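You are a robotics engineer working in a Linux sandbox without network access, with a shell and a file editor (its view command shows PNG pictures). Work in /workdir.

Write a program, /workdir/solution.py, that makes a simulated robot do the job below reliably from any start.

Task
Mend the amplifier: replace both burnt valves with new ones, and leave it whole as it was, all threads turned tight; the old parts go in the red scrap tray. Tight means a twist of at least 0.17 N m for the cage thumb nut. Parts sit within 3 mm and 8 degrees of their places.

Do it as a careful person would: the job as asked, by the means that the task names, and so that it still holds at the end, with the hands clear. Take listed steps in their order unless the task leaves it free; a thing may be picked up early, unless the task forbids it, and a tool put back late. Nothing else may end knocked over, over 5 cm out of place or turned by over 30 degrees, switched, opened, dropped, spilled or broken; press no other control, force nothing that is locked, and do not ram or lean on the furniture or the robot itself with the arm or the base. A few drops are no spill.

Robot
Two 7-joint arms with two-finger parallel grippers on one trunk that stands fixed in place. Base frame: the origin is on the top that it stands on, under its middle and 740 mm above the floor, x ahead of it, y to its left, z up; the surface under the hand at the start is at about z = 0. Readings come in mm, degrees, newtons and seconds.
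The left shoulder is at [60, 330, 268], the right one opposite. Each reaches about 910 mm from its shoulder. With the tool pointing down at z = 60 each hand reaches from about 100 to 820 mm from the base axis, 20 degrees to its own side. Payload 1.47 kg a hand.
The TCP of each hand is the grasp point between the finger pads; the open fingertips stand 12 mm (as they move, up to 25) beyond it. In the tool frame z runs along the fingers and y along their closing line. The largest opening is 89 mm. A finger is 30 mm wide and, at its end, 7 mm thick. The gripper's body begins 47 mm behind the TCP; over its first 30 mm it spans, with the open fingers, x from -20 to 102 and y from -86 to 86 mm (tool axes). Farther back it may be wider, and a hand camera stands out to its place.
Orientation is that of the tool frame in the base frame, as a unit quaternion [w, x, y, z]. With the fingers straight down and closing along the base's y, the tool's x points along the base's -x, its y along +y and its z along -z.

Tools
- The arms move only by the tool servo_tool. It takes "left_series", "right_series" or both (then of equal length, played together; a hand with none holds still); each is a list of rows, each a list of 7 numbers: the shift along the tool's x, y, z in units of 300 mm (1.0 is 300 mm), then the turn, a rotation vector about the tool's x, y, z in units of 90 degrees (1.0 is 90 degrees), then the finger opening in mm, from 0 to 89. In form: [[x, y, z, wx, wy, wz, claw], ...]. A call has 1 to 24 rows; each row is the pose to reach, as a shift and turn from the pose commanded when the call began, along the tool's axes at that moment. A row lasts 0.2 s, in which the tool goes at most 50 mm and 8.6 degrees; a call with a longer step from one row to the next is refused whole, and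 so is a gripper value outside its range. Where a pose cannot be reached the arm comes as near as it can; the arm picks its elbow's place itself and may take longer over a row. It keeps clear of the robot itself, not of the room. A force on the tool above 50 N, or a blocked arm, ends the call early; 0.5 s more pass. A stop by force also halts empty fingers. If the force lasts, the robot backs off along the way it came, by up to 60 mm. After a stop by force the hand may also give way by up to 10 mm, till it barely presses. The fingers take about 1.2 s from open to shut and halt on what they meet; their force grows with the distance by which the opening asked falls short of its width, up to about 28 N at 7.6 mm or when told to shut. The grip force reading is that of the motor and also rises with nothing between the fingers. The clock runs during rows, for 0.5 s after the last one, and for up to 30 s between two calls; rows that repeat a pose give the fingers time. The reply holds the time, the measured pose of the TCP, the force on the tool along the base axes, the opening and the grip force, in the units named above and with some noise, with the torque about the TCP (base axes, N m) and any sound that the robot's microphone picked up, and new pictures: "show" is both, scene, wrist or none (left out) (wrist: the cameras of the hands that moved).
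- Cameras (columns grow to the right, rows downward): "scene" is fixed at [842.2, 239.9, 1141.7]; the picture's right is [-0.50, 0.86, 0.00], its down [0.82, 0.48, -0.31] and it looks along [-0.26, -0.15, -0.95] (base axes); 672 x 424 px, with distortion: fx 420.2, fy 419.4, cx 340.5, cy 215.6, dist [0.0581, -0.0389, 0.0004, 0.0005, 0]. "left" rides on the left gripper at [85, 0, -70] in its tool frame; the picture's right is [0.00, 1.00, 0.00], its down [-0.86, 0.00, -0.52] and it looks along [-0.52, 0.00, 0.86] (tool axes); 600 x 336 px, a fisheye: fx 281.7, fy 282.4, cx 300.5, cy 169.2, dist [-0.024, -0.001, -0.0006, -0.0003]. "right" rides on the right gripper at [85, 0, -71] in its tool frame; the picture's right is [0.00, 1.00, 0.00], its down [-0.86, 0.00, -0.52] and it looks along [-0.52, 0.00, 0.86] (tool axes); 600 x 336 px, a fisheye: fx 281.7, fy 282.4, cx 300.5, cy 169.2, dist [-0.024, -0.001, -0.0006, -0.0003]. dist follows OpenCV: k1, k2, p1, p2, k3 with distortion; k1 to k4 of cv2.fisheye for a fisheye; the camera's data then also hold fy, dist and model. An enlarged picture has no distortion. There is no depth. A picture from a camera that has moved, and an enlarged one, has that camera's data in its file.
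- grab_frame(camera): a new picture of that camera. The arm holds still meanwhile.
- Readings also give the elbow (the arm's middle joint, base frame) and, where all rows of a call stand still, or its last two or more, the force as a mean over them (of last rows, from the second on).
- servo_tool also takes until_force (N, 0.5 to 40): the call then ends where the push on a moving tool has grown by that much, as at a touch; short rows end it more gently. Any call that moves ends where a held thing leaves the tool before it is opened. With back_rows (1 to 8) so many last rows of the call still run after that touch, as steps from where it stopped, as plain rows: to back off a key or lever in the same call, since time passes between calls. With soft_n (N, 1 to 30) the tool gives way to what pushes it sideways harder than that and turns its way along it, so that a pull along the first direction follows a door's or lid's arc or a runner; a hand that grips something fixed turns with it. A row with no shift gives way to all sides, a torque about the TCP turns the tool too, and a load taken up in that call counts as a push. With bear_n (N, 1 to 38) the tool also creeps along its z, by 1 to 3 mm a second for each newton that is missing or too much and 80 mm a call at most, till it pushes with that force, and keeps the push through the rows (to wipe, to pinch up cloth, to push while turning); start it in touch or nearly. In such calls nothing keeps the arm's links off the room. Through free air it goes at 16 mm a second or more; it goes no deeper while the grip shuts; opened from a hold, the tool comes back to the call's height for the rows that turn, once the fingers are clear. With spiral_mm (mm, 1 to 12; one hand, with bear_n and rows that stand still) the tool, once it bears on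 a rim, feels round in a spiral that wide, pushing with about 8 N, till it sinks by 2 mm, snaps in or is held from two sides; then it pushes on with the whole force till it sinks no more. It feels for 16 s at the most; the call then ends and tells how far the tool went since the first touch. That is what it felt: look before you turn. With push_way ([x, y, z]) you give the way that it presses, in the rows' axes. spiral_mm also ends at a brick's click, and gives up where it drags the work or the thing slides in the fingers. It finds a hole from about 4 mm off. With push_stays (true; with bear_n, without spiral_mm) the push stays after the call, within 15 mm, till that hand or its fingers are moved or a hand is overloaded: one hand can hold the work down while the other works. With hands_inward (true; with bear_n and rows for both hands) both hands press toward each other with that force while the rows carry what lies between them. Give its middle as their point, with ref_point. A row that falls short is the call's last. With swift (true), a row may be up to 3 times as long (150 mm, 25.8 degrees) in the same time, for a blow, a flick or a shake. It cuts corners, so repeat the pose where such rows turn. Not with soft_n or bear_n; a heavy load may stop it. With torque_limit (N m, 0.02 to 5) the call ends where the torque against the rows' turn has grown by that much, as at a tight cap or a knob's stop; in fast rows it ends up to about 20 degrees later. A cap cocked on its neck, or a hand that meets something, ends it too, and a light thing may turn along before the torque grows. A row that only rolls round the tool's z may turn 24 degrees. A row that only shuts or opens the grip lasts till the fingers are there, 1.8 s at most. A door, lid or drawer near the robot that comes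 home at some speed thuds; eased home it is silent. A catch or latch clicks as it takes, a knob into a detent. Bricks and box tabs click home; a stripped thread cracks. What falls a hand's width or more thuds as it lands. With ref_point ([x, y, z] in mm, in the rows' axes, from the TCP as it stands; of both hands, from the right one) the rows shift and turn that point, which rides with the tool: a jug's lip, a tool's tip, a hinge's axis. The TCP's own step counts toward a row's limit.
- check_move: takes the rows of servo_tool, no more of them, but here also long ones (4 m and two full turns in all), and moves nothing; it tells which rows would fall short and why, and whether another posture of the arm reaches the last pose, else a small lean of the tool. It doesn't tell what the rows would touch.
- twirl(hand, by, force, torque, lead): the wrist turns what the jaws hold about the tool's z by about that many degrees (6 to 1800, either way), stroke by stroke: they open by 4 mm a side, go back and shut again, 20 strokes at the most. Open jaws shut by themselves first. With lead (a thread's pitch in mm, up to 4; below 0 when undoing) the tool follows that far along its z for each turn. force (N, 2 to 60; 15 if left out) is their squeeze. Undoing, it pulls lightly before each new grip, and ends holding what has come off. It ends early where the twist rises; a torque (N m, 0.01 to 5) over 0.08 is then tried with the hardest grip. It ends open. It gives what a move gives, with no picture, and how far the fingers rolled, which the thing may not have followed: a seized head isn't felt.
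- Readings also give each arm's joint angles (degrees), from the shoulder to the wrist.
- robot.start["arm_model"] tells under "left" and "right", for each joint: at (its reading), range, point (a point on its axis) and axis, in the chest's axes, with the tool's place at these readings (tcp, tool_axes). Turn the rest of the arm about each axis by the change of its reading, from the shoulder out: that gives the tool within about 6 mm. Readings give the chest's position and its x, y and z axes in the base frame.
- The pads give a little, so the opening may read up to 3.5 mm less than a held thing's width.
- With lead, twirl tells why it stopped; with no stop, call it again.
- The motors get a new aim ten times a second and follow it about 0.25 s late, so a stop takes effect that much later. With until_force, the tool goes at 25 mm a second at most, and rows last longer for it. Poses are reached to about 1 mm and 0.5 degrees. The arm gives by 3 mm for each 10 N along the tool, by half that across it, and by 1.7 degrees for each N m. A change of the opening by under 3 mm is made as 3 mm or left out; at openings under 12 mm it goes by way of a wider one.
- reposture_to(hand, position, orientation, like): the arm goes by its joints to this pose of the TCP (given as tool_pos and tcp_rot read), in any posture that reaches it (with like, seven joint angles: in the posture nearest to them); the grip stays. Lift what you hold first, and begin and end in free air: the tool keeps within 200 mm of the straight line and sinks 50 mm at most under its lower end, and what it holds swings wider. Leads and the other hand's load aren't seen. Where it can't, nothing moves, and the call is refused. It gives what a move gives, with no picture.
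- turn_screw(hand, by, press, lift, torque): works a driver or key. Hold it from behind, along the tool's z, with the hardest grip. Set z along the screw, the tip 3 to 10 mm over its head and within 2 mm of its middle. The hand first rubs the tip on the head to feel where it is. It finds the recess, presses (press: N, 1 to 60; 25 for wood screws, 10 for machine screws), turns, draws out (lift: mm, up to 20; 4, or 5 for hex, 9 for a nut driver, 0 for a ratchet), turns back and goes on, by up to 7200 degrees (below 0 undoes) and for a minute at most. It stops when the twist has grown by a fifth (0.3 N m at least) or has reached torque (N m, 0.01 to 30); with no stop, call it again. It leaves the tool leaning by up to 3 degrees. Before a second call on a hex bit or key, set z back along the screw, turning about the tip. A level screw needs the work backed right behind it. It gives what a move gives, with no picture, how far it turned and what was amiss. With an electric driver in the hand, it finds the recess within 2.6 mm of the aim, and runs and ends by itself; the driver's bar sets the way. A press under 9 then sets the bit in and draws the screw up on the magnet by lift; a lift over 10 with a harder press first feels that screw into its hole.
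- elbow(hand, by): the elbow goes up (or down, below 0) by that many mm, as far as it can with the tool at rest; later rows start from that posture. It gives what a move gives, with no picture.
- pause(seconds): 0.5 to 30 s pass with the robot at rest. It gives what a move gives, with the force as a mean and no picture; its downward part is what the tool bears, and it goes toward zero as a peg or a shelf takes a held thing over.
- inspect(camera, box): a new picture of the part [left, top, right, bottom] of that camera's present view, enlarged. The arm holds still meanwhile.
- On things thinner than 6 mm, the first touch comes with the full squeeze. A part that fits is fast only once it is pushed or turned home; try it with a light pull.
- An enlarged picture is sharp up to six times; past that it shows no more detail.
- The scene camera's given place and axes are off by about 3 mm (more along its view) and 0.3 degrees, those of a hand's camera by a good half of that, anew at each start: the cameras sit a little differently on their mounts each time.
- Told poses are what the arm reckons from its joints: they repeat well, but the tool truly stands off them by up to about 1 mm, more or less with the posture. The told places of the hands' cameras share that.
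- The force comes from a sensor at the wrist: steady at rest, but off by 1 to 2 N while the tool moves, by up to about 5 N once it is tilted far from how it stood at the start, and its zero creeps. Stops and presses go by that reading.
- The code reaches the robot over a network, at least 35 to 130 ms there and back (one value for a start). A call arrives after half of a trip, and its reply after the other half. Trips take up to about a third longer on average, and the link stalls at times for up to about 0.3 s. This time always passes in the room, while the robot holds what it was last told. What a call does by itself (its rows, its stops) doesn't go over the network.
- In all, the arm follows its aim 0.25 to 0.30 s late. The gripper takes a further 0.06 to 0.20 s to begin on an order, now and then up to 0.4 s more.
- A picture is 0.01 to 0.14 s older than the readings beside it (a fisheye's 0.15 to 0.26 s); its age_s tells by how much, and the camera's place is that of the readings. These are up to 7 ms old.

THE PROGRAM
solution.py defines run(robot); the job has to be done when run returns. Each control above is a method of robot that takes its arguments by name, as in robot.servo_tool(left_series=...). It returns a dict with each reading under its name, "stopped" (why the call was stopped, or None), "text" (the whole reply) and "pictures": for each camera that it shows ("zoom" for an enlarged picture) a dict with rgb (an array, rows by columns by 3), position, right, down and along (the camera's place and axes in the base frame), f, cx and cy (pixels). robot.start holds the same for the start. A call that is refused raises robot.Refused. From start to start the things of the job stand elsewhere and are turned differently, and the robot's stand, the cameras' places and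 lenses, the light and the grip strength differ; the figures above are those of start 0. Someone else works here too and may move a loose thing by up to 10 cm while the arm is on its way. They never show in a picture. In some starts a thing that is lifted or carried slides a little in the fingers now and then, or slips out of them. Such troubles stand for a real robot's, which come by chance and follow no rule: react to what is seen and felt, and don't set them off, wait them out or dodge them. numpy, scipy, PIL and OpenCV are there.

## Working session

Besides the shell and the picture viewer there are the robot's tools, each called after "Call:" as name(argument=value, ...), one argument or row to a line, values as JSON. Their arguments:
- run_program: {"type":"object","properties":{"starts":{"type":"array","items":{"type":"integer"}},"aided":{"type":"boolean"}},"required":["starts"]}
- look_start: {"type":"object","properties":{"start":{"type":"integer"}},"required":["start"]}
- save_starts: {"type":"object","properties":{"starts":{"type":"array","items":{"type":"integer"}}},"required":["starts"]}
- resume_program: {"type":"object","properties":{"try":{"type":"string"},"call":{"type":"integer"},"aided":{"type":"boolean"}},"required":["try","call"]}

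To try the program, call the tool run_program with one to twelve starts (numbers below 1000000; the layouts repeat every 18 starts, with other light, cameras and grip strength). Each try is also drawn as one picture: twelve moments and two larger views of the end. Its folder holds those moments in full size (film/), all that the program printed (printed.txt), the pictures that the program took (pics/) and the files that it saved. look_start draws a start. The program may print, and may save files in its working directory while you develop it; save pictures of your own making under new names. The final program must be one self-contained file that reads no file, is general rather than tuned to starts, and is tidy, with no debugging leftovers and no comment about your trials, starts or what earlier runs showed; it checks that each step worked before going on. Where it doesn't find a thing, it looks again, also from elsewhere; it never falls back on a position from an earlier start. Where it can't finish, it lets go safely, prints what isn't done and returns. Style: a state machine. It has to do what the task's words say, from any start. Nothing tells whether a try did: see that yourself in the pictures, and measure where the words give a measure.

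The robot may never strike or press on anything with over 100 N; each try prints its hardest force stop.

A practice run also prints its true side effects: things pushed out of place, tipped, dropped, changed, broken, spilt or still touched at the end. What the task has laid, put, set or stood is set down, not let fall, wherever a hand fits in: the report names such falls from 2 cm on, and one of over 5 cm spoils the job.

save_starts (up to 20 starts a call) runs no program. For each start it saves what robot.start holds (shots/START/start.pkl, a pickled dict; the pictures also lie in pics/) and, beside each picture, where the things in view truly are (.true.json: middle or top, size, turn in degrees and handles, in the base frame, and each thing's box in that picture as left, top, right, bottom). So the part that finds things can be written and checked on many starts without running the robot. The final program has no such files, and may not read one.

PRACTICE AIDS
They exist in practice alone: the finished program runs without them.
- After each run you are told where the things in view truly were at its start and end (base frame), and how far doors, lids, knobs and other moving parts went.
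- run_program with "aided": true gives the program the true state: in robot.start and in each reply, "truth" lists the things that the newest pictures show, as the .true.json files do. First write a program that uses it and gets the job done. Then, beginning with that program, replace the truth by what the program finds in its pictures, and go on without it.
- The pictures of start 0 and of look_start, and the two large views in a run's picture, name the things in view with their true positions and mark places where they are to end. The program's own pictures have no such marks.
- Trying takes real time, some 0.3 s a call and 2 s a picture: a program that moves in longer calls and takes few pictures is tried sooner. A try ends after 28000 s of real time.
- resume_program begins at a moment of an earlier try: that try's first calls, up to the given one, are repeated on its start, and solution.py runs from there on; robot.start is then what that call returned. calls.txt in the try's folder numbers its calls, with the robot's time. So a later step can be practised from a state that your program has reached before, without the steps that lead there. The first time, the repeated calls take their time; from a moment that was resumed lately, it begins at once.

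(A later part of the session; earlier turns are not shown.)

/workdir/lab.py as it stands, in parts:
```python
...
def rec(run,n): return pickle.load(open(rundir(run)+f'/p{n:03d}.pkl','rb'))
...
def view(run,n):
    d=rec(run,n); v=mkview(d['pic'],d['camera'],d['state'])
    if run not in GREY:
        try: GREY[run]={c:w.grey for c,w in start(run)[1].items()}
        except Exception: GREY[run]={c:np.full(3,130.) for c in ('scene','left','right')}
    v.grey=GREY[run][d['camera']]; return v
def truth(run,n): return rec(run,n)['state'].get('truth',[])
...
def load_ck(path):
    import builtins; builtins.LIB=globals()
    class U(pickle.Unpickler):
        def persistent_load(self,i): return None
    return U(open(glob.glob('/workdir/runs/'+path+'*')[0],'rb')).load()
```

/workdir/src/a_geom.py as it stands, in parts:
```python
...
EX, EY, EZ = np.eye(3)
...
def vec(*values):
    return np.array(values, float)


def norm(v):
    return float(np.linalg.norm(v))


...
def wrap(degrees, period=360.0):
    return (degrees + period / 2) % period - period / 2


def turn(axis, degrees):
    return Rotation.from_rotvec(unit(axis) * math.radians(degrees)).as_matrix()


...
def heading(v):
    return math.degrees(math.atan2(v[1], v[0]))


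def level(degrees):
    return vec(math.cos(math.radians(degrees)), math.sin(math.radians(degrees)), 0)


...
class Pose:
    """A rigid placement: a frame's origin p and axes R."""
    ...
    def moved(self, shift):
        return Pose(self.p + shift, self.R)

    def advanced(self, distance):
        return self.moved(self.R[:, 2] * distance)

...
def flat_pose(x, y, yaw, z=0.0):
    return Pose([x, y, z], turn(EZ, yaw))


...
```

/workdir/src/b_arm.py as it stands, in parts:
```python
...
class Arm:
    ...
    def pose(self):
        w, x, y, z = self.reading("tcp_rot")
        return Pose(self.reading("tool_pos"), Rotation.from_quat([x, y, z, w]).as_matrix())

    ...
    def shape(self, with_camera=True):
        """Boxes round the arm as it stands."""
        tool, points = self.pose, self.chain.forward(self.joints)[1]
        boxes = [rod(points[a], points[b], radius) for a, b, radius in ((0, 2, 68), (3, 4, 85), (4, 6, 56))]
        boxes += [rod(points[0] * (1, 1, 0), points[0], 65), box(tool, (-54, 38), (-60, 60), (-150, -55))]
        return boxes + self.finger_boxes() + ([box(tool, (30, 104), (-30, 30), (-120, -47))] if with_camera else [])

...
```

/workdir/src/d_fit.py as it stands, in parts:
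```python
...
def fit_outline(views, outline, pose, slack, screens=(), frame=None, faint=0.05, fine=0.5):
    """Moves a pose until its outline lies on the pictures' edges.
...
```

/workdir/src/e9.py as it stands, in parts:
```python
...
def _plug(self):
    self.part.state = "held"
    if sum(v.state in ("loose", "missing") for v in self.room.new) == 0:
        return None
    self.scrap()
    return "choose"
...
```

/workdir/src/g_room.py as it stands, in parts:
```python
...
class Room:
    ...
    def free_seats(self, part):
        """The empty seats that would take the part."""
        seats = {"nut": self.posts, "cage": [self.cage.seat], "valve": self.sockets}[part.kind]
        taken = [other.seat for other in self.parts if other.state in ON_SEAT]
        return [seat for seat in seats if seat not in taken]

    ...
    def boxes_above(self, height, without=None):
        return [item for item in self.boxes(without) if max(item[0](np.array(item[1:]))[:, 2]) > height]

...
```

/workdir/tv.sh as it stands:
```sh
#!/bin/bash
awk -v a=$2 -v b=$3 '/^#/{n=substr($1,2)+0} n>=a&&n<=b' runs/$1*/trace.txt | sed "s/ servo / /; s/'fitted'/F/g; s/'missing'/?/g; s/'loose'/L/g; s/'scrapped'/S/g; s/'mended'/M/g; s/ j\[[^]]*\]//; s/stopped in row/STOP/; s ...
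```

```bash
cd /workdir && ./tv.sh 035_start144 406 410 170 | grep -v truth; ./tv.sh 035_start144 764 783 170 | grep "fit\|stripe\|==\|inspe"; sed -n 1,60p lab.py | grep -n "def " ; grep -n "def fit_outline" -A42 src/d_fit.py
```

```text
#406 grab_ scene
     fit furnish <lambda> sup 0.20 seen 0.84 moved [-0.8, 1.9, -0.0] 0.8deg -> [411.2,-535.1,-0.0] yaw 142.8 z[0.0,-0.0,1.0]
     fit furnish <lambda> sup 0.50 seen 0.93 moved [-7.9, -1.4, -0.0] 4.2deg -> [404.1,-538.4,-0.0] yaw 146.2 z[0.0,-0.0,1.0]
     fit furnish <lambda> sup 0.46 seen 0.53 moved [7.0, -6.2, 0.0] 3.8deg -> [419.0,-543.2,0.0] yaw 138.2 z[0.0,0.0,1.0]
     fit furnish <lambda> sup 0.00 seen 0.07 moved [0.1, -0.3, 0.0] 0.1deg -> [412.1,-537.3,0.0] yaw 142.1 z[-0.0,0.0,1.0]
     fit furnish <lambda> sup 0.04 seen 0.80 moved [2.2, -1.4, -0.0] 0.4deg -> [750.2,-589.4,-0.0] yaw 19.6 z[-0.0,-0.0,1.0]
     fit furnish <lambda> sup 0.58 seen 0.90 moved [2.4, -0.8, 0.0] 4.7deg -> [750.4,-588.8,0.0] yaw 24.7 z[0.0,-0.0,1.0]
     fit furnish <lambda> sup 0.59 seen 0.14 moved [-3.9, 4.1, 0.0] 3.9deg -> [744.1,-583.9,0.0] yaw 23.9 z[-0.0,-0.0,1.0]
     fit furnish <lambda> sup 0.00 seen 0.00 moved [0.0, 0.0, 0.0] 0.0deg -> [748.0,-588.0,0.0] yaw 20.0 z[0.0,0.0,1.0]
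     fit furnish <lambda> sup 0.73 seen 1.00 moved [0.8, -4.2, -0.0] 0.2deg -> [525.9,163.9,-0.0] yaw 88.3 z[0.0,-0.0,1.0]
     fit furnish <lambda> sup 0.85 seen 1.00 moved [-0.3, -0.2, -0.0] 0.1deg -> [524.8,167.9,-0.0] yaw 88.1 z[0.0,0.0,1.0]
     fit furnish <lambda> sup 0.83 seen 1.00 moved [-0.1, 2.0, 0.0] 0.1deg -> [525.0,170.0,0.0] yaw 88.1 z[0.0,-0.0,1.0]
     fit furnish <lambda> sup 0.82 seen 1.00 moved [0.6, -4.0, 0.0] 0.1deg -> [525.7,164.0,0.0] yaw 88.0 z[0.0,-0.0,1.0]
     fit furnish tray_outline sup 0.90 seen 1.00 moved [-4.3, 0.6, -0.0] 0.9deg -> [677.7,480.6,-0.0] yaw 22.9 z[-0.0,-0.0,1.0]
     fit furnish tray_outline sup 0.48 seen 0.66 moved [-0.1, 2.0, 0.0] 1.2deg -> [681.9,482.0,0.0] yaw 20.8 z[0.0,0.0,1.0]
     fit furnish tray_outline sup 0.59 seen 1.00 moved [1.3, -1.4, 0.0] 0.5deg -> [683.3,478.6,0.0] yaw 22.5 z[-0.0,-0.0,1.0]
     fit furnish tray_outline sup 0.86 seen 1.00 moved [1.2, -1.2, 0.0] 0.4deg -> [683.2,478.8,0.0] yaw 22.4 z[-0.0,-0.0,1.0]
     fit furnish tray_outline sup 0.79 seen 1.00 moved [-10.2, 11.0, 0.0] 1.3deg -> [404.8,440.0,0.0] yaw 91.3 z[0.0,-0.0,1.0]
     fit furnish tray_outline sup 0.47 seen 1.00 moved [-2.9, -0.4, -0.0] 0.8deg -> [412.1,428.6,-0.0] yaw 90.8 z[0.0,0.0,1.0]
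     fit furnish tray_outline sup 0.66 seen 1.00 moved [-4.6, 4.0, 0.0] 1.2deg -> [410.4,433.0,0.0] yaw 88.8 z[0.0,-0.0,1.0]
     fit furnish tray_outline sup 0.47 seen 1.00 moved [4.1, -0.8, -0.0] 0.0deg -> [419.1,428.2,-0.0] yaw 90.0 z[-0.0,-0.0,1.0]
     fit furnish tray_outline sup 0.79 seen 1.00 moved [-0.7, -8.9, 0.0] 0.2deg -> [651.8,482.1,-0.0] yaw 113.0 z[-0.0,0.0,1.0]
     fit furnish tray_outline sup 0.98 seen 0.66 moved [-3.4, -0.6, 0.0] 0.2deg -> [649.1,490.4,-0.0] yaw 113.0 z[0.0,0.0,1.0]
     fit furnish tray_outline sup 0.74 seen 1.00 moved [3.6, 3.5, -0.0] 0.2deg -> [656.2,494.5,-0.0] yaw 113.0 z[0.0,0.0,1.0]
     fit furnish tray_outline sup 0.86 seen 1.00 moved [0.7, -5.6, 0.0] 0.0deg -> [653.3,485.4,-0.0] yaw 112.8 z[0.0,0.0,1.0]
     fit furnish block_outline sup 1.00 seen 1.00 moved [0.6, 1.8, -0.0] 0.6deg -> [622.6,-130.2,-0.0] yaw 94.6 z[0.0,-0.0,1.0]
     fit furnish block_outline sup 0.92 seen 1.00 moved [-0.5, 3.9, -0.0] 0.8deg -> [621.5,-128.1,-0.0] yaw 94.8 z[0.0,0.0,1.0]
     fit furnish block_outline sup 0.87 seen 1.00 moved [-1.1, 6.2, -0.0] 1.4deg -> [620.9,-125.8,-0.0] yaw 95.4 z[0.0,-0.0,1.0]
     fit furnish block_outline sup 1.00 seen 1.00 moved [-0.7, 0.1, 0.0] 0.4deg -> [621.3,-131.9,0.0] yaw 94.4 z[0.0,-0.0,1.0]
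     fit furnish block_outline sup 0.09 seen 1.00 moved [2.1, 0.4, -0.0] 0.5deg -> [375.1,576.4,-0.0] yaw 90.5 z[0.0,-0.0,1.0]
     fit furnish block_outline sup 0.47 seen 0.27 moved [-0.3, 5.4, -0.0] 0.6deg -> [372.7,581.4,-0.0] yaw 89.4 z[0.0,0.0,1.0]
     fit furnish block_outline sup 0.61 seen 1.00 moved [-2.3, -0.2, -0.0] 1.2deg -> [370.7,575.8,-0.0] yaw 88.8 z[0.0,-0.0,1.0]
     fit furnish block_outline sup 0.56 seen 1.00 moved [3.3, -5.6, -0.0] 1.0deg -> [376.3,570.4,-0.0] yaw 91.0 z[0.0,0.0,1.0]
     fit furnish block_outline sup 1.00 seen 1.00 moved [0.4, 0.8, -0.0] 0.1deg -> [622.6,-130.3,-0.0] yaw 94.6 z[0.0,-0.0,1.0]
     fit furnish block_outline sup 0.92 seen 1.00 moved [-0.6, 3.0, -0.0] 0.4deg -> [621.5,-128.1,-0.0] yaw 94.9 z[0.0,-0.0,1.0]
     fit furnish block_outline sup 0.89 seen 1.00 moved [-1.3, 5.3, -0.0] 1.0deg -> [620.9,-125.8,-0.0] yaw 95.6 z[0.0,-0.0,1.0]
     fit furnish block_outline sup 1.00 seen 1.00 moved [-0.9, -0.7, -0.0] 0.1deg -> [621.3,-131.8,0.0] yaw 94.5 z[0.0,-0.0,1.0]
== search_seats (call 406) real 1619s [L, L, L, S, S, ?, L]
#407 l[12] [504.4,119.0,210.3] F[-0.3,0.0,-0.4] T[-0.02,-0.06,0.0] op 88.9/0.1
#408 inspe left
#409 l[10] [524.3,172.2,210.6] F[-0.4,-0.2,-0.2] T[0.02,-0.06,0.0] op 88.9/0.1
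#410 inspe left
     fit see_seated valve_outline sup 0.40 seen 1.00 moved [-0.5, 0.8, -1.4] 3.6deg -> [523.8,142.9,87.6] yaw -1.9 z[0.053,0.034,0.998]
== search_near (call 410) real 1636s [L, L, L, S, S, ?, L]
     fit furnish <lambda> sup 0.03 seen 0.75 moved [0.4, 0.1, 0.0] 0.1deg -> [751.4,-593.9,0.0] yaw 20.1 z[0.0,0.0,1.0]
     fit furnish <lambda> sup 0.55 seen 0.91 moved [-0.4, 2.4, -0.0] 5.3deg -> [750.6,-591.6,-0.0] yaw 25.3 z[0.0,-0.0,1.0]
     fit furnish <lambda> sup 0.47 seen 0.13 moved [1.4, 2.0, -0.0] 1.9deg -> [752.4,-592.0,-0.0] yaw 21.9 z[0.0,-0.0,1.0]
     fit furnish <lambda> sup 0.00 seen 0.00 moved [0.0, 0.0, 0.0] 0.0deg -> [751.0,-594.0,0.0] yaw 20.0 z[0.0,0.0,1.0]
     fit furnish <lambda> sup 0.21 seen 0.84 moved [0.0, -0.6, 0.0] 1.2deg -> [412.0,-534.6,0.0] yaw 143.2 z[0.0,0.0,1.0]
     fit furnish <lambda> sup 0.44 seen 0.94 moved [-5.7, 0.7, 0.0] 1.7deg -> [406.3,-533.3,0.0] yaw 143.7 z[0.0,0.0,1.0]
     fit furnish <lambda> sup 0.47 seen 0.54 moved [8.3, -7.0, 0.0] 3.8deg -> [420.3,-541.0,0.0] yaw 138.2 z[0.0,0.0,1.0]
     fit furnish <lambda> sup 0.00 seen 0.08 moved [0.7, 0.6, 0.0] 0.2deg -> [412.7,-533.4,0.0] yaw 141.8 z[0.0,0.0,1.0]
     fit furnish <lambda> sup 0.80 seen 1.00 moved [0.7, -4.5, -0.0] 0.2deg -> [525.8,163.5,-0.0] yaw 88.4 z[0.0,-0.0,1.0]
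     fit furnish <lambda> sup 0.84 seen 1.00 moved [-0.1, -0.1, -0.0] 0.1deg -> [525.0,167.9,-0.0] yaw 88.0 z[0.0,-0.0,1.0]
     fit furnish <lambda> sup 0.83 seen 1.00 moved [0.1, 1.9, -0.0] 0.0deg -> [525.2,169.9,-0.0] yaw 88.1 z[-0.0,0.0,1.0]
     fit furnish <lambda> sup 0.81 seen 1.00 moved [0.6, -4.4, -0.0] 0.1deg -> [525.7,163.7,-0.0] yaw 88.0 z[-0.0,0.0,1.0]
     fit furnish tray_outline sup 0.93 seen 1.00 moved [-3.2, -0.3, -0.0] 0.7deg -> [678.8,479.7,-0.0] yaw 22.7 z[-0.0,-0.0,1.0]
     fit furnish tray_outline sup 0.48 seen 0.66 moved [0.1, 2.0, -0.0] 0.5deg -> [682.1,482.0,-0.0] yaw 21.5 z[-0.0,-0.0,1.0]
     fit furnish tray_outline sup 0.60 seen 1.00 moved [1.9, -1.6, -0.0] 0.4deg -> [683.9,478.4,-0.0] yaw 22.4 z[0.0,-0.0,1.0]
     fit furnish tray_outline sup 0.79 seen 1.00 moved [1.2, -1.1, 0.0] 0.6deg -> [683.2,478.9,0.0] yaw 22.6 z[-0.0,-0.0,1.0]
     fit furnish tray_outline sup 0.77 seen 1.00 moved [-4.1, 11.4, -0.0] 0.9deg -> [404.9,440.4,-0.0] yaw 90.9 z[0.0,0.0,1.0]
     fit furnish tray_outline sup 0.50 seen 1.00 moved [3.0, -0.4, -0.0] 0.7deg -> [412.0,428.6,-0.0] yaw 90.7 z[-0.0,0.0,1.0]
     fit furnish tray_outline sup 0.66 seen 1.00 moved [0.7, 4.3, -0.0] 1.0deg -> [409.7,433.3,-0.0] yaw 89.0 z[0.0,-0.0,1.0]
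     fit furnish tray_outline sup 0.63 seen 1.00 moved [5.5, 4.7, -0.0] 3.9deg -> [414.5,433.7,-0.0] yaw 86.1 z[-0.0,0.0,1.0]
     fit furnish tray_outline sup 0.76 seen 1.00 moved [0.4, -9.0, 0.0] 0.2deg -> [652.2,481.4,0.0] yaw 113.0 z[0.0,0.0,1.0]
     fit furnish tray_outline sup 0.98 seen 0.66 moved [-2.8, -0.2, -0.0] 0.1deg -> [649.1,490.2,-0.0] yaw 112.9 z[0.0,0.0,1.0]
     fit furnish tray_outline sup 0.86 seen 1.00 moved [-0.0, 1.7, -0.0] 0.0deg -> [651.8,492.2,-0.0] yaw 112.8 z[0.0,0.0,1.0]
     fit furnish tray_outline sup 0.89 seen 1.00 moved [1.4, -5.2, -0.0] 0.1deg -> [653.2,485.3,-0.0] yaw 112.9 z[0.0,0.0,1.0]
     fit furnish block_outline sup 1.00 seen 1.00 moved [0.9, 1.7, 0.0] 0.5deg -> [622.9,-130.3,0.0] yaw 94.5 z[0.0,-0.0,1.0]
     fit furnish block_outline sup 0.91 seen 1.00 moved [0.0, 3.8, -0.0] 0.8deg -> [622.0,-128.2,-0.0] yaw 94.8 z[0.0,0.0,1.0]
     fit furnish block_outline sup 0.88 seen 1.00 moved [-1.0, 5.3, -0.0] 1.4deg -> [621.0,-126.7,-0.0] yaw 95.4 z[0.0,-0.0,1.0]
     fit furnish block_outline sup 1.00 seen 1.00 moved [-0.7, 0.2, 0.0] 0.4deg -> [621.3,-131.8,0.0] yaw 94.4 z[0.0,-0.0,1.0]
     fit furnish block_outline sup 0.21 seen 1.00 moved [3.5, 23.9, 0.0] 0.5deg -> [376.5,599.9,0.0] yaw 90.5 z[0.0,-0.0,1.0]
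     fit furnish block_outline sup 0.50 seen 0.27 moved [-0.0, 5.9, -0.0] 0.3deg -> [373.0,581.9,-0.0] yaw 89.7 z[0.0,-0.0,1.0]
     fit furnish block_outline sup 0.61 seen 1.00 moved [-2.3, 0.0, -0.0] 1.1deg -> [370.7,576.0,-0.0] yaw 88.9 z[0.0,-0.0,1.0]
     fit furnish block_outline sup 0.55 seen 1.00 moved [3.7, -5.9, 0.0] 1.3deg -> [376.7,570.1,0.0] yaw 91.3 z[0.0,-0.0,1.0]
     fit furnish block_outline sup 1.00 seen 1.00 moved [0.6, 1.6, -0.0] 0.1deg -> [622.9,-130.4,0.0] yaw 94.6 z[0.0,-0.0,1.0]
     fit furnish block_outline sup 0.91 seen 1.00 moved [-0.3, 3.6, -0.0] 0.4deg -> [622.0,-128.3,-0.0] yaw 94.9 z[0.0,-0.0,1.0]
     fit furnish block_outline sup 0.88 seen 1.00 moved [-1.3, 5.3, 0.0] 1.1deg -> [621.0,-126.7,0.0] yaw 95.6 z[0.0,-0.0,1.0]
     fit furnish block_outline sup 1.00 seen 1.00 moved [-1.0, 0.1, -0.0] 0.1deg -> [621.3,-131.8,-0.0] yaw 94.4 z[0.0,-0.0,1.0]
== search_seats (call 764) real 2979s [L, L, L, S, S, ?, L]
#766 inspe left
#768 inspe left
     fit see_seated valve_outline sup 0.46 seen 1.00 moved [-0.8, 1.4, -2.2] 4.6deg -> [523.5,143.5,86.8] yaw -1.9 z[0.048,0.063,0.997]
== measure (call 768) real 2995s [L, L, L, S, S, 'standing', L]
#770 inspe left
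#772 inspe left
     fit measure post_outline sup 0.87 seen 1.00 moved [0.1, -0.1, 0.0] 0.0deg -> [527.5,236.0,142.5] yaw 88.1 z[-0.0,0.0,1.0]
#774 inspe left
#776 inspe left
     fit measure post_outline sup 0.80 seen 1.00 moved [-0.0, 0.2, 0.0] 0.0deg -> [522.8,100.3,142.5] yaw 88.1 z[0.0,-0.0,1.0]
== fetch_standing (call 776) real 3017s [L, L, L, S, S, 'standing', L]
#779 inspe left
#781 inspe left
#783 inspe left
     fit circle valve_outline sup 0.34 seen 1.00 moved [0.5, -0.9, 0.0] 2.1deg -> [524.0,142.5,86.8] yaw -1.9 z[0.058,0.028,0.998]
      stripe_turned [524.0,142.5,86.8] yaw -7.5 z[0.058,0.028,0.998] clarity 0.44
== search_seats (call 783) real 3036s [L, L, L, S, S, ?, L]
2:def use(*names):
7:def rundir(run): return sorted(glob.glob(f'/workdir/runs/{run}*'))[0]
8:def rec(run,n): return pickle.load(open(rundir(run)+f'/p{n:03d}.pkl','rb'))
9:def pics(run): return sorted(int(os.path.basename(f)[1:-4]) for f in glob.glob(rundir(run)+'/p[0-9]*.pkl'))
11:    def __init__(s,state): s.start=dict(state); s.start.setdefault('arm_model',MODEL)
12:def arms_of(state):
14:def mkview(pic,cam,state):
19:def view(run,n):
25:def truth(run,n): return rec(run,n)['state'].get('truth',[])
26:def ortho(v,A,z,xr,yr,res=0.25,tick=10):
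37:def grid(out,ims,cols,scale=1):
45:def dots(v,P,im=None,col=(0,255,0),r=14):
50:def draw(v,outline,pose,im=None,col=(0,255,0),screens=()):
53:def wire(v,boxes,im=None,col=(0,255,255)):
128:def fit_outline(views, outline, pose, slack, screens=(), frame=None, faint=0.05, fine=0.5):
129-    """Moves a pose until its outline lies on the pictures' edges.
130-
131-    slack is how far off the pose may be: shifts and turns in its own axes or the frame's, 0 for what is known."""
132-    slack, screens, frame = np.array(slack, float), list(screens), frame or pose
133-    body = frame.inverse() * pose
134-    random, moved = np.random.default_rng(0), np.zeros(6)
135-    fine = max(fine, 1.5 / max(view.scale(pose.p) for view in views))
136-    reach = max(1.5 * slack[:3].max(), 2 * fine)
137-    while True:
138-        steps, strength, J, total = edge_profiles(views, outline, frame * body, frame, reach, screens)
139-        if len(J) < 12:
140-            return Fit(pose, 0.0, 0.0)
141-        worth = strength / (strength + faint)
142-        spread = slack * min(1.0, reach / (1.5 * slack[:3].max()))
143-        mean, root = np.zeros(6), np.diag(spread * 0.6)
144-        for _ in range(10):
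145-            trials = mean + random.standard_normal((500, 6)) @ root.T
146-            trials[0] = mean
147-            cells = np.clip(np.rint((trials @ J.T) / reach * 30 + 30).astype(int), 0, 60)
148-            merit = worth[np.arange(len(J)), cells].mean(1)
149-            merit -= 0.01 * np.sum(((moved + trials) / np.maximum(slack, 1e-6)) ** 2, 1)
150-            best = trials[np.argsort(-merit)[:40]]
151-            root = np.linalg.cholesky(np.cov(best.T) * 1.2 + 0.1 * root @ root.T + 1e-14 * np.eye(6))
152-            mean = best.mean(0)
153-        moved += mean
154-        frame = frame * Pose(mean[:3], from_rotvec(mean[3:]))
155-        if reach <= 3 * fine:
156-            break
157-        reach = max(reach / 2.5, 3 * fine)
158-    free = slack > 0
159-    for _ in range(3):
160-        steps, strength, J, total = edge_profiles(views, outline, frame * body, frame, 2 * fine, screens)
161-        if len(J) < 12:
162-            return Fit(pose, 0.0, 0.0)
163-        peaks = np.argmax(strength * np.exp(-0.5 * (steps / (2 * fine)) ** 2), 1)
164-        peak, offset = strength[np.arange(len(J)), peaks], steps[peaks]
165-        prior, change = np.diag((0.3 * fine / slack[free]) ** 2), np.zeros(free.sum())
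166-        for _ in range(8):
167-            error = offset - J[:, free] @ change
168-            weight = (peak / (peak + faint)) ** 2 / (1 + (error / (0.5 * fine)) ** 2) ** 2
169-            normal = J[:, free].T @ (weight[:, None] * J[:, free]) + prior
170-            change = np.linalg.solve(normal, J[:, free].T @ (weight * offset) - prior @ moved[free])
```

```bash
cd /workdir && cat > t48.py <<'EOF'
from lab import *
import glob,re
rows=[]
for run in sorted(glob.glob('runs/03[25]_*')+glob.glob('runs/029_*')):
    L=open(run+'/trace.txt').read().split('\n')
    for f in sorted(glob.glob(run+'/ck_*_plug.pkl')):
        job,st=load_ck(f.split('runs/')[1][:-4]); n=int(f.split('ck_')[1][:3])
        h=job.hand; v=h.pose*job.part.hold
        t=min([t for t in job.link.latest.get('truth',[]) if t['name']=='new valve'],key=lambda t:norm(vec(*t['centre'])-v.p))
        err=min(np.arange(-40,40,.25),key=lambda a:abs(wrap(heading((v*flat_pose(0,0,a)).R[:,1])-t['yaw'])))
        i=next(k for k,l in enumerate(L) if l.startswith(f'== plug (call {n})')); seq=[]; base=None; sp=''
        for l in L[i+1:]:
            if l.startswith('=='): break
            m=re.search(r'\] \[([^]]*)\] F\[([^]]*)\] T\[([^]]*)\]',l)
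            if not m: continue
            p,F,T=(np.array(eval(g)) for g in m.groups())
            if 'spiral' in l: sp='S'
            if 'until_force=7' in l: seq=[(p[2],F[2],T[2]-base)]
            elif seq and '[2]' in l[:40] and 'spiral' not in l: seq.append((p[2],F[2],T[2]-base))
            elif not seq: base=T[2]
        rows.append((err,run[-3:],sp,' '.join(f"{z:.0f}/{F:.0f}/{100*T:+.0f}" for z,F,T in seq[:7])))
rows.sort()
for r in rows:
    if abs(r[0])>=3.2 or r[1] in('150','137'): print(*r)
EOF
OMP_NUM_THREADS=1 python3 t48.py; ./tv.sh 032_start122 199 199 400 | grep truth | cut -c1-160;  grep -A1 "== press_valve" runs/032_start122/trace.txt | cut -c1-170
```

```text
-5.5 123  123/0/+3 123/5/+3 123/8/+5 123/13/+6 121/16/+10 120/18/+9 115/16/+9
-4.75 118 S 126/-0/+1 120/7/+4 120/14/+3 118/20/+3 114/18/+5 114/2/+4
-4.25 115  122/-2/+3 122/4/+3 122/8/+6 122/13/+6 121/17/+9 119/19/+10 115/17/+7
-4.0 109  123/0/+5 123/5/+3 123/9/+6 122/14/+6 121/16/+7 121/20/+8 116/17/+8
-4.0 127  122/1/+4 122/5/+4 122/10/+6 122/15/+6 120/17/+6 116/14/+7
-3.5 125 S 127/1/+0 120/8/+0 120/14/+0 120/18/-1 119/22/+1 115/23/+4
-0.25 137  123/0/+0 123/5/+0 122/10/-1 121/13/-2 121/17/-3 120/20/-2 116/21/-3
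0.5 150  122/0/+0 122/5/+0 122/8/+0 121/12/+0 121/15/-1 120/18/-1 115/16/+8
0.75 150  123/1/-1 123/5/-1 122/9/-2 122/12/-3 121/15/-2 121/18/-4 116/16/-1
1.25 137  122/1/-1 122/5/-1 121/9/-1 121/13/-2 120/16/-1 120/20/+0 116/18/-4
3.25 120  126/-2/+0 125/3/+0 123/5/-1 122/10/-2 120/13/-3 120/18/-4 116/15/-2
3.25 124  121/0/-4 121/4/-4 120/11/-4 120/14/-4 119/18/-5 114/15/-6
3.5 118  123/-0/-2 123/6/-3 122/12/-5 120/16/-5 120/21/-5 116/20/-7
3.75 133  122/1/-6 122/6/-5 122/13/-5 121/16/-5 120/18/-5 115/17/-7
4.25 109  123/1/-4 123/5/-4 123/11/-4 122/14/-4 121/18/-7 116/15/-5
4.25 127  122/1/-3 122/5/-2 122/12/-4 120/14/-6 120/18/-7 115/16/-8
4.5 115  123/0/-5 123/5/-4 122/13/-3 121/15/-5 119/18/-5 116/18/-6
4.75 108  122/-1/-2 122/6/-2 122/10/-5 120/15/-6 120/19/-7 116/17/-8
5.25 122  126/0/-3 126/4/-3 124/6/-3 123/10/-8 124/15/-9 124/20/-8 121/20/-11
5.25 126 S 126/0/+3 121/15/-11 121/20/-10 121/24/-11
5.75 144  132/0/+0
7.25 133  123/-1/-2 123/4/-1 122/8/-2 122/12/-4 122/18/-3 120/19/-6 116/15/-9
10.25 144  136/-1/+0
10.25 144  137/0/-4 137/5/-3 135/7/-4 134/13/-10 134/18/-10 134/22/-9 134/27/-9
== press_valve (call 201) real 831s ['loose', 'loose', 'loose', 'scrapped', 'scrapped', 'started', 'loose']
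     truth [('valve cag',[470,77,46],75,0),('new valve',[573,-300,15],-1,92),('new valve',[604,-1,88],75,1),('cage thum',[517,223,6],151,0),('cage thum',[434,-78,6],54,0)
```

```bash
cd /workdir && cat > t49.py <<'EOF'
from lab import *
ims=[rec('035_start144',n)['pic']['rgb'] for n in (376,408,410,779,781,783)]
ims=[cv2.resize(np.asarray(i),(420,int(420*i.shape[0]/i.shape[1]))) for i in ims]
h=max(i.shape[0] for i in ims); ims=[np.pad(i,((0,h-i.shape[0]),(0,0),(0,0))) for i in ims]
from PIL import Image
Image.fromarray(np.vstack([np.hstack(ims[:3]),np.hstack(ims[3:])])).save('v/lean.png')
print([t for t in truth('035_start144',410) if t['name']=='new valve'])
job,_=load_ck('035_start144/ck_406_search_seats')
V=[view('035_start144',n) for n in (408,410)]
room=job.room; part=job.part
seat=room.amplifier*[s for s in room.free_seats(part) if norm(((room.amplifier*s).p-part.pose.p)[:2])<20][0]
screens=room.boxes_above(seat.p[2]+15,part)
for name,piv in (('tip',-44),('top',44)):
  for a in range(0,360,45):
    lean=Pose(EZ*piv,turn(level(a),10)).advanced(-piv)
    f=fit_outline(V,valve_outline,seat.moved(EZ*5)*lean,[3,3,7,4,4,0],screens)
    print(name,a,round(f.support,2),f.pose.p.round(1),f.pose.R[:,2].round(3))
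EOF
OMP_NUM_THREADS=1 python3 t49.py
```

```text
[{'name': 'new valve', 'centre': [510.0, -165.0, 16.0], 'size': [32.0, 32.0, 88.0], 'yaw': -17.0, 'tilt': 92, 'foot_top_z': [-8.0, 40.0]}, {'name': 'new valve', 'centre': [517.0, 142.0, 88.0], 'size': [32.0, 32.0, 88.0], 'yaw': 89.0, 'tilt': 11, 'foot_top_z': [42.0, 135.0]}]
tip 0 0.45 [521.  136.5  85. ] [-0.032 -0.198  0.98 ]
tip 45 0.33 [530.  139.1  90. ] [ 0.069 -0.06   0.996]
tip 90 0.32 [531.3 142.7  86.6] [ 0.221 -0.01   0.975]
tip 135 0.4 [526.6 146.4  90. ] [0.167 0.188 0.968]
tip 180 0.4 [525.2 146.5  87.5] [0.101 0.17  0.98 ]
tip 225 0.49 [519.1 142.8  87.4] [-0.111  0.034  0.993]
tip 270 0.76 [517.3 141.3  86.3] [-0.181 -0.019  0.983]
tip 315 0.77 [517.3 141.3  86.4] [-0.181 -0.019  0.983]
top 0 0.36 [524.7 148.   88.5] [ 0.024 -0.191  0.981]
top 45 0.34 [524.5 148.1  87.2] [ 0.085 -0.119  0.989]
top 90 0.46 [520.1 140.6  87.2] [0.144 0.025 0.989]
top 135 0.32 [520.7 138.5  90.5] [0.141 0.125 0.982]
top 180 0.35 [526.3 133.4  88.1] [0.001 0.212 0.977]
top 225 0.3 [529.4 139.9  91.9] [-0.079  0.159  0.984]
top 270 0.3 [531.2 144.8  93.1] [-0.12   0.032  0.992]
top 315 0.25 [529.7 149.7  92. ] [-0.105 -0.116  0.988]
```

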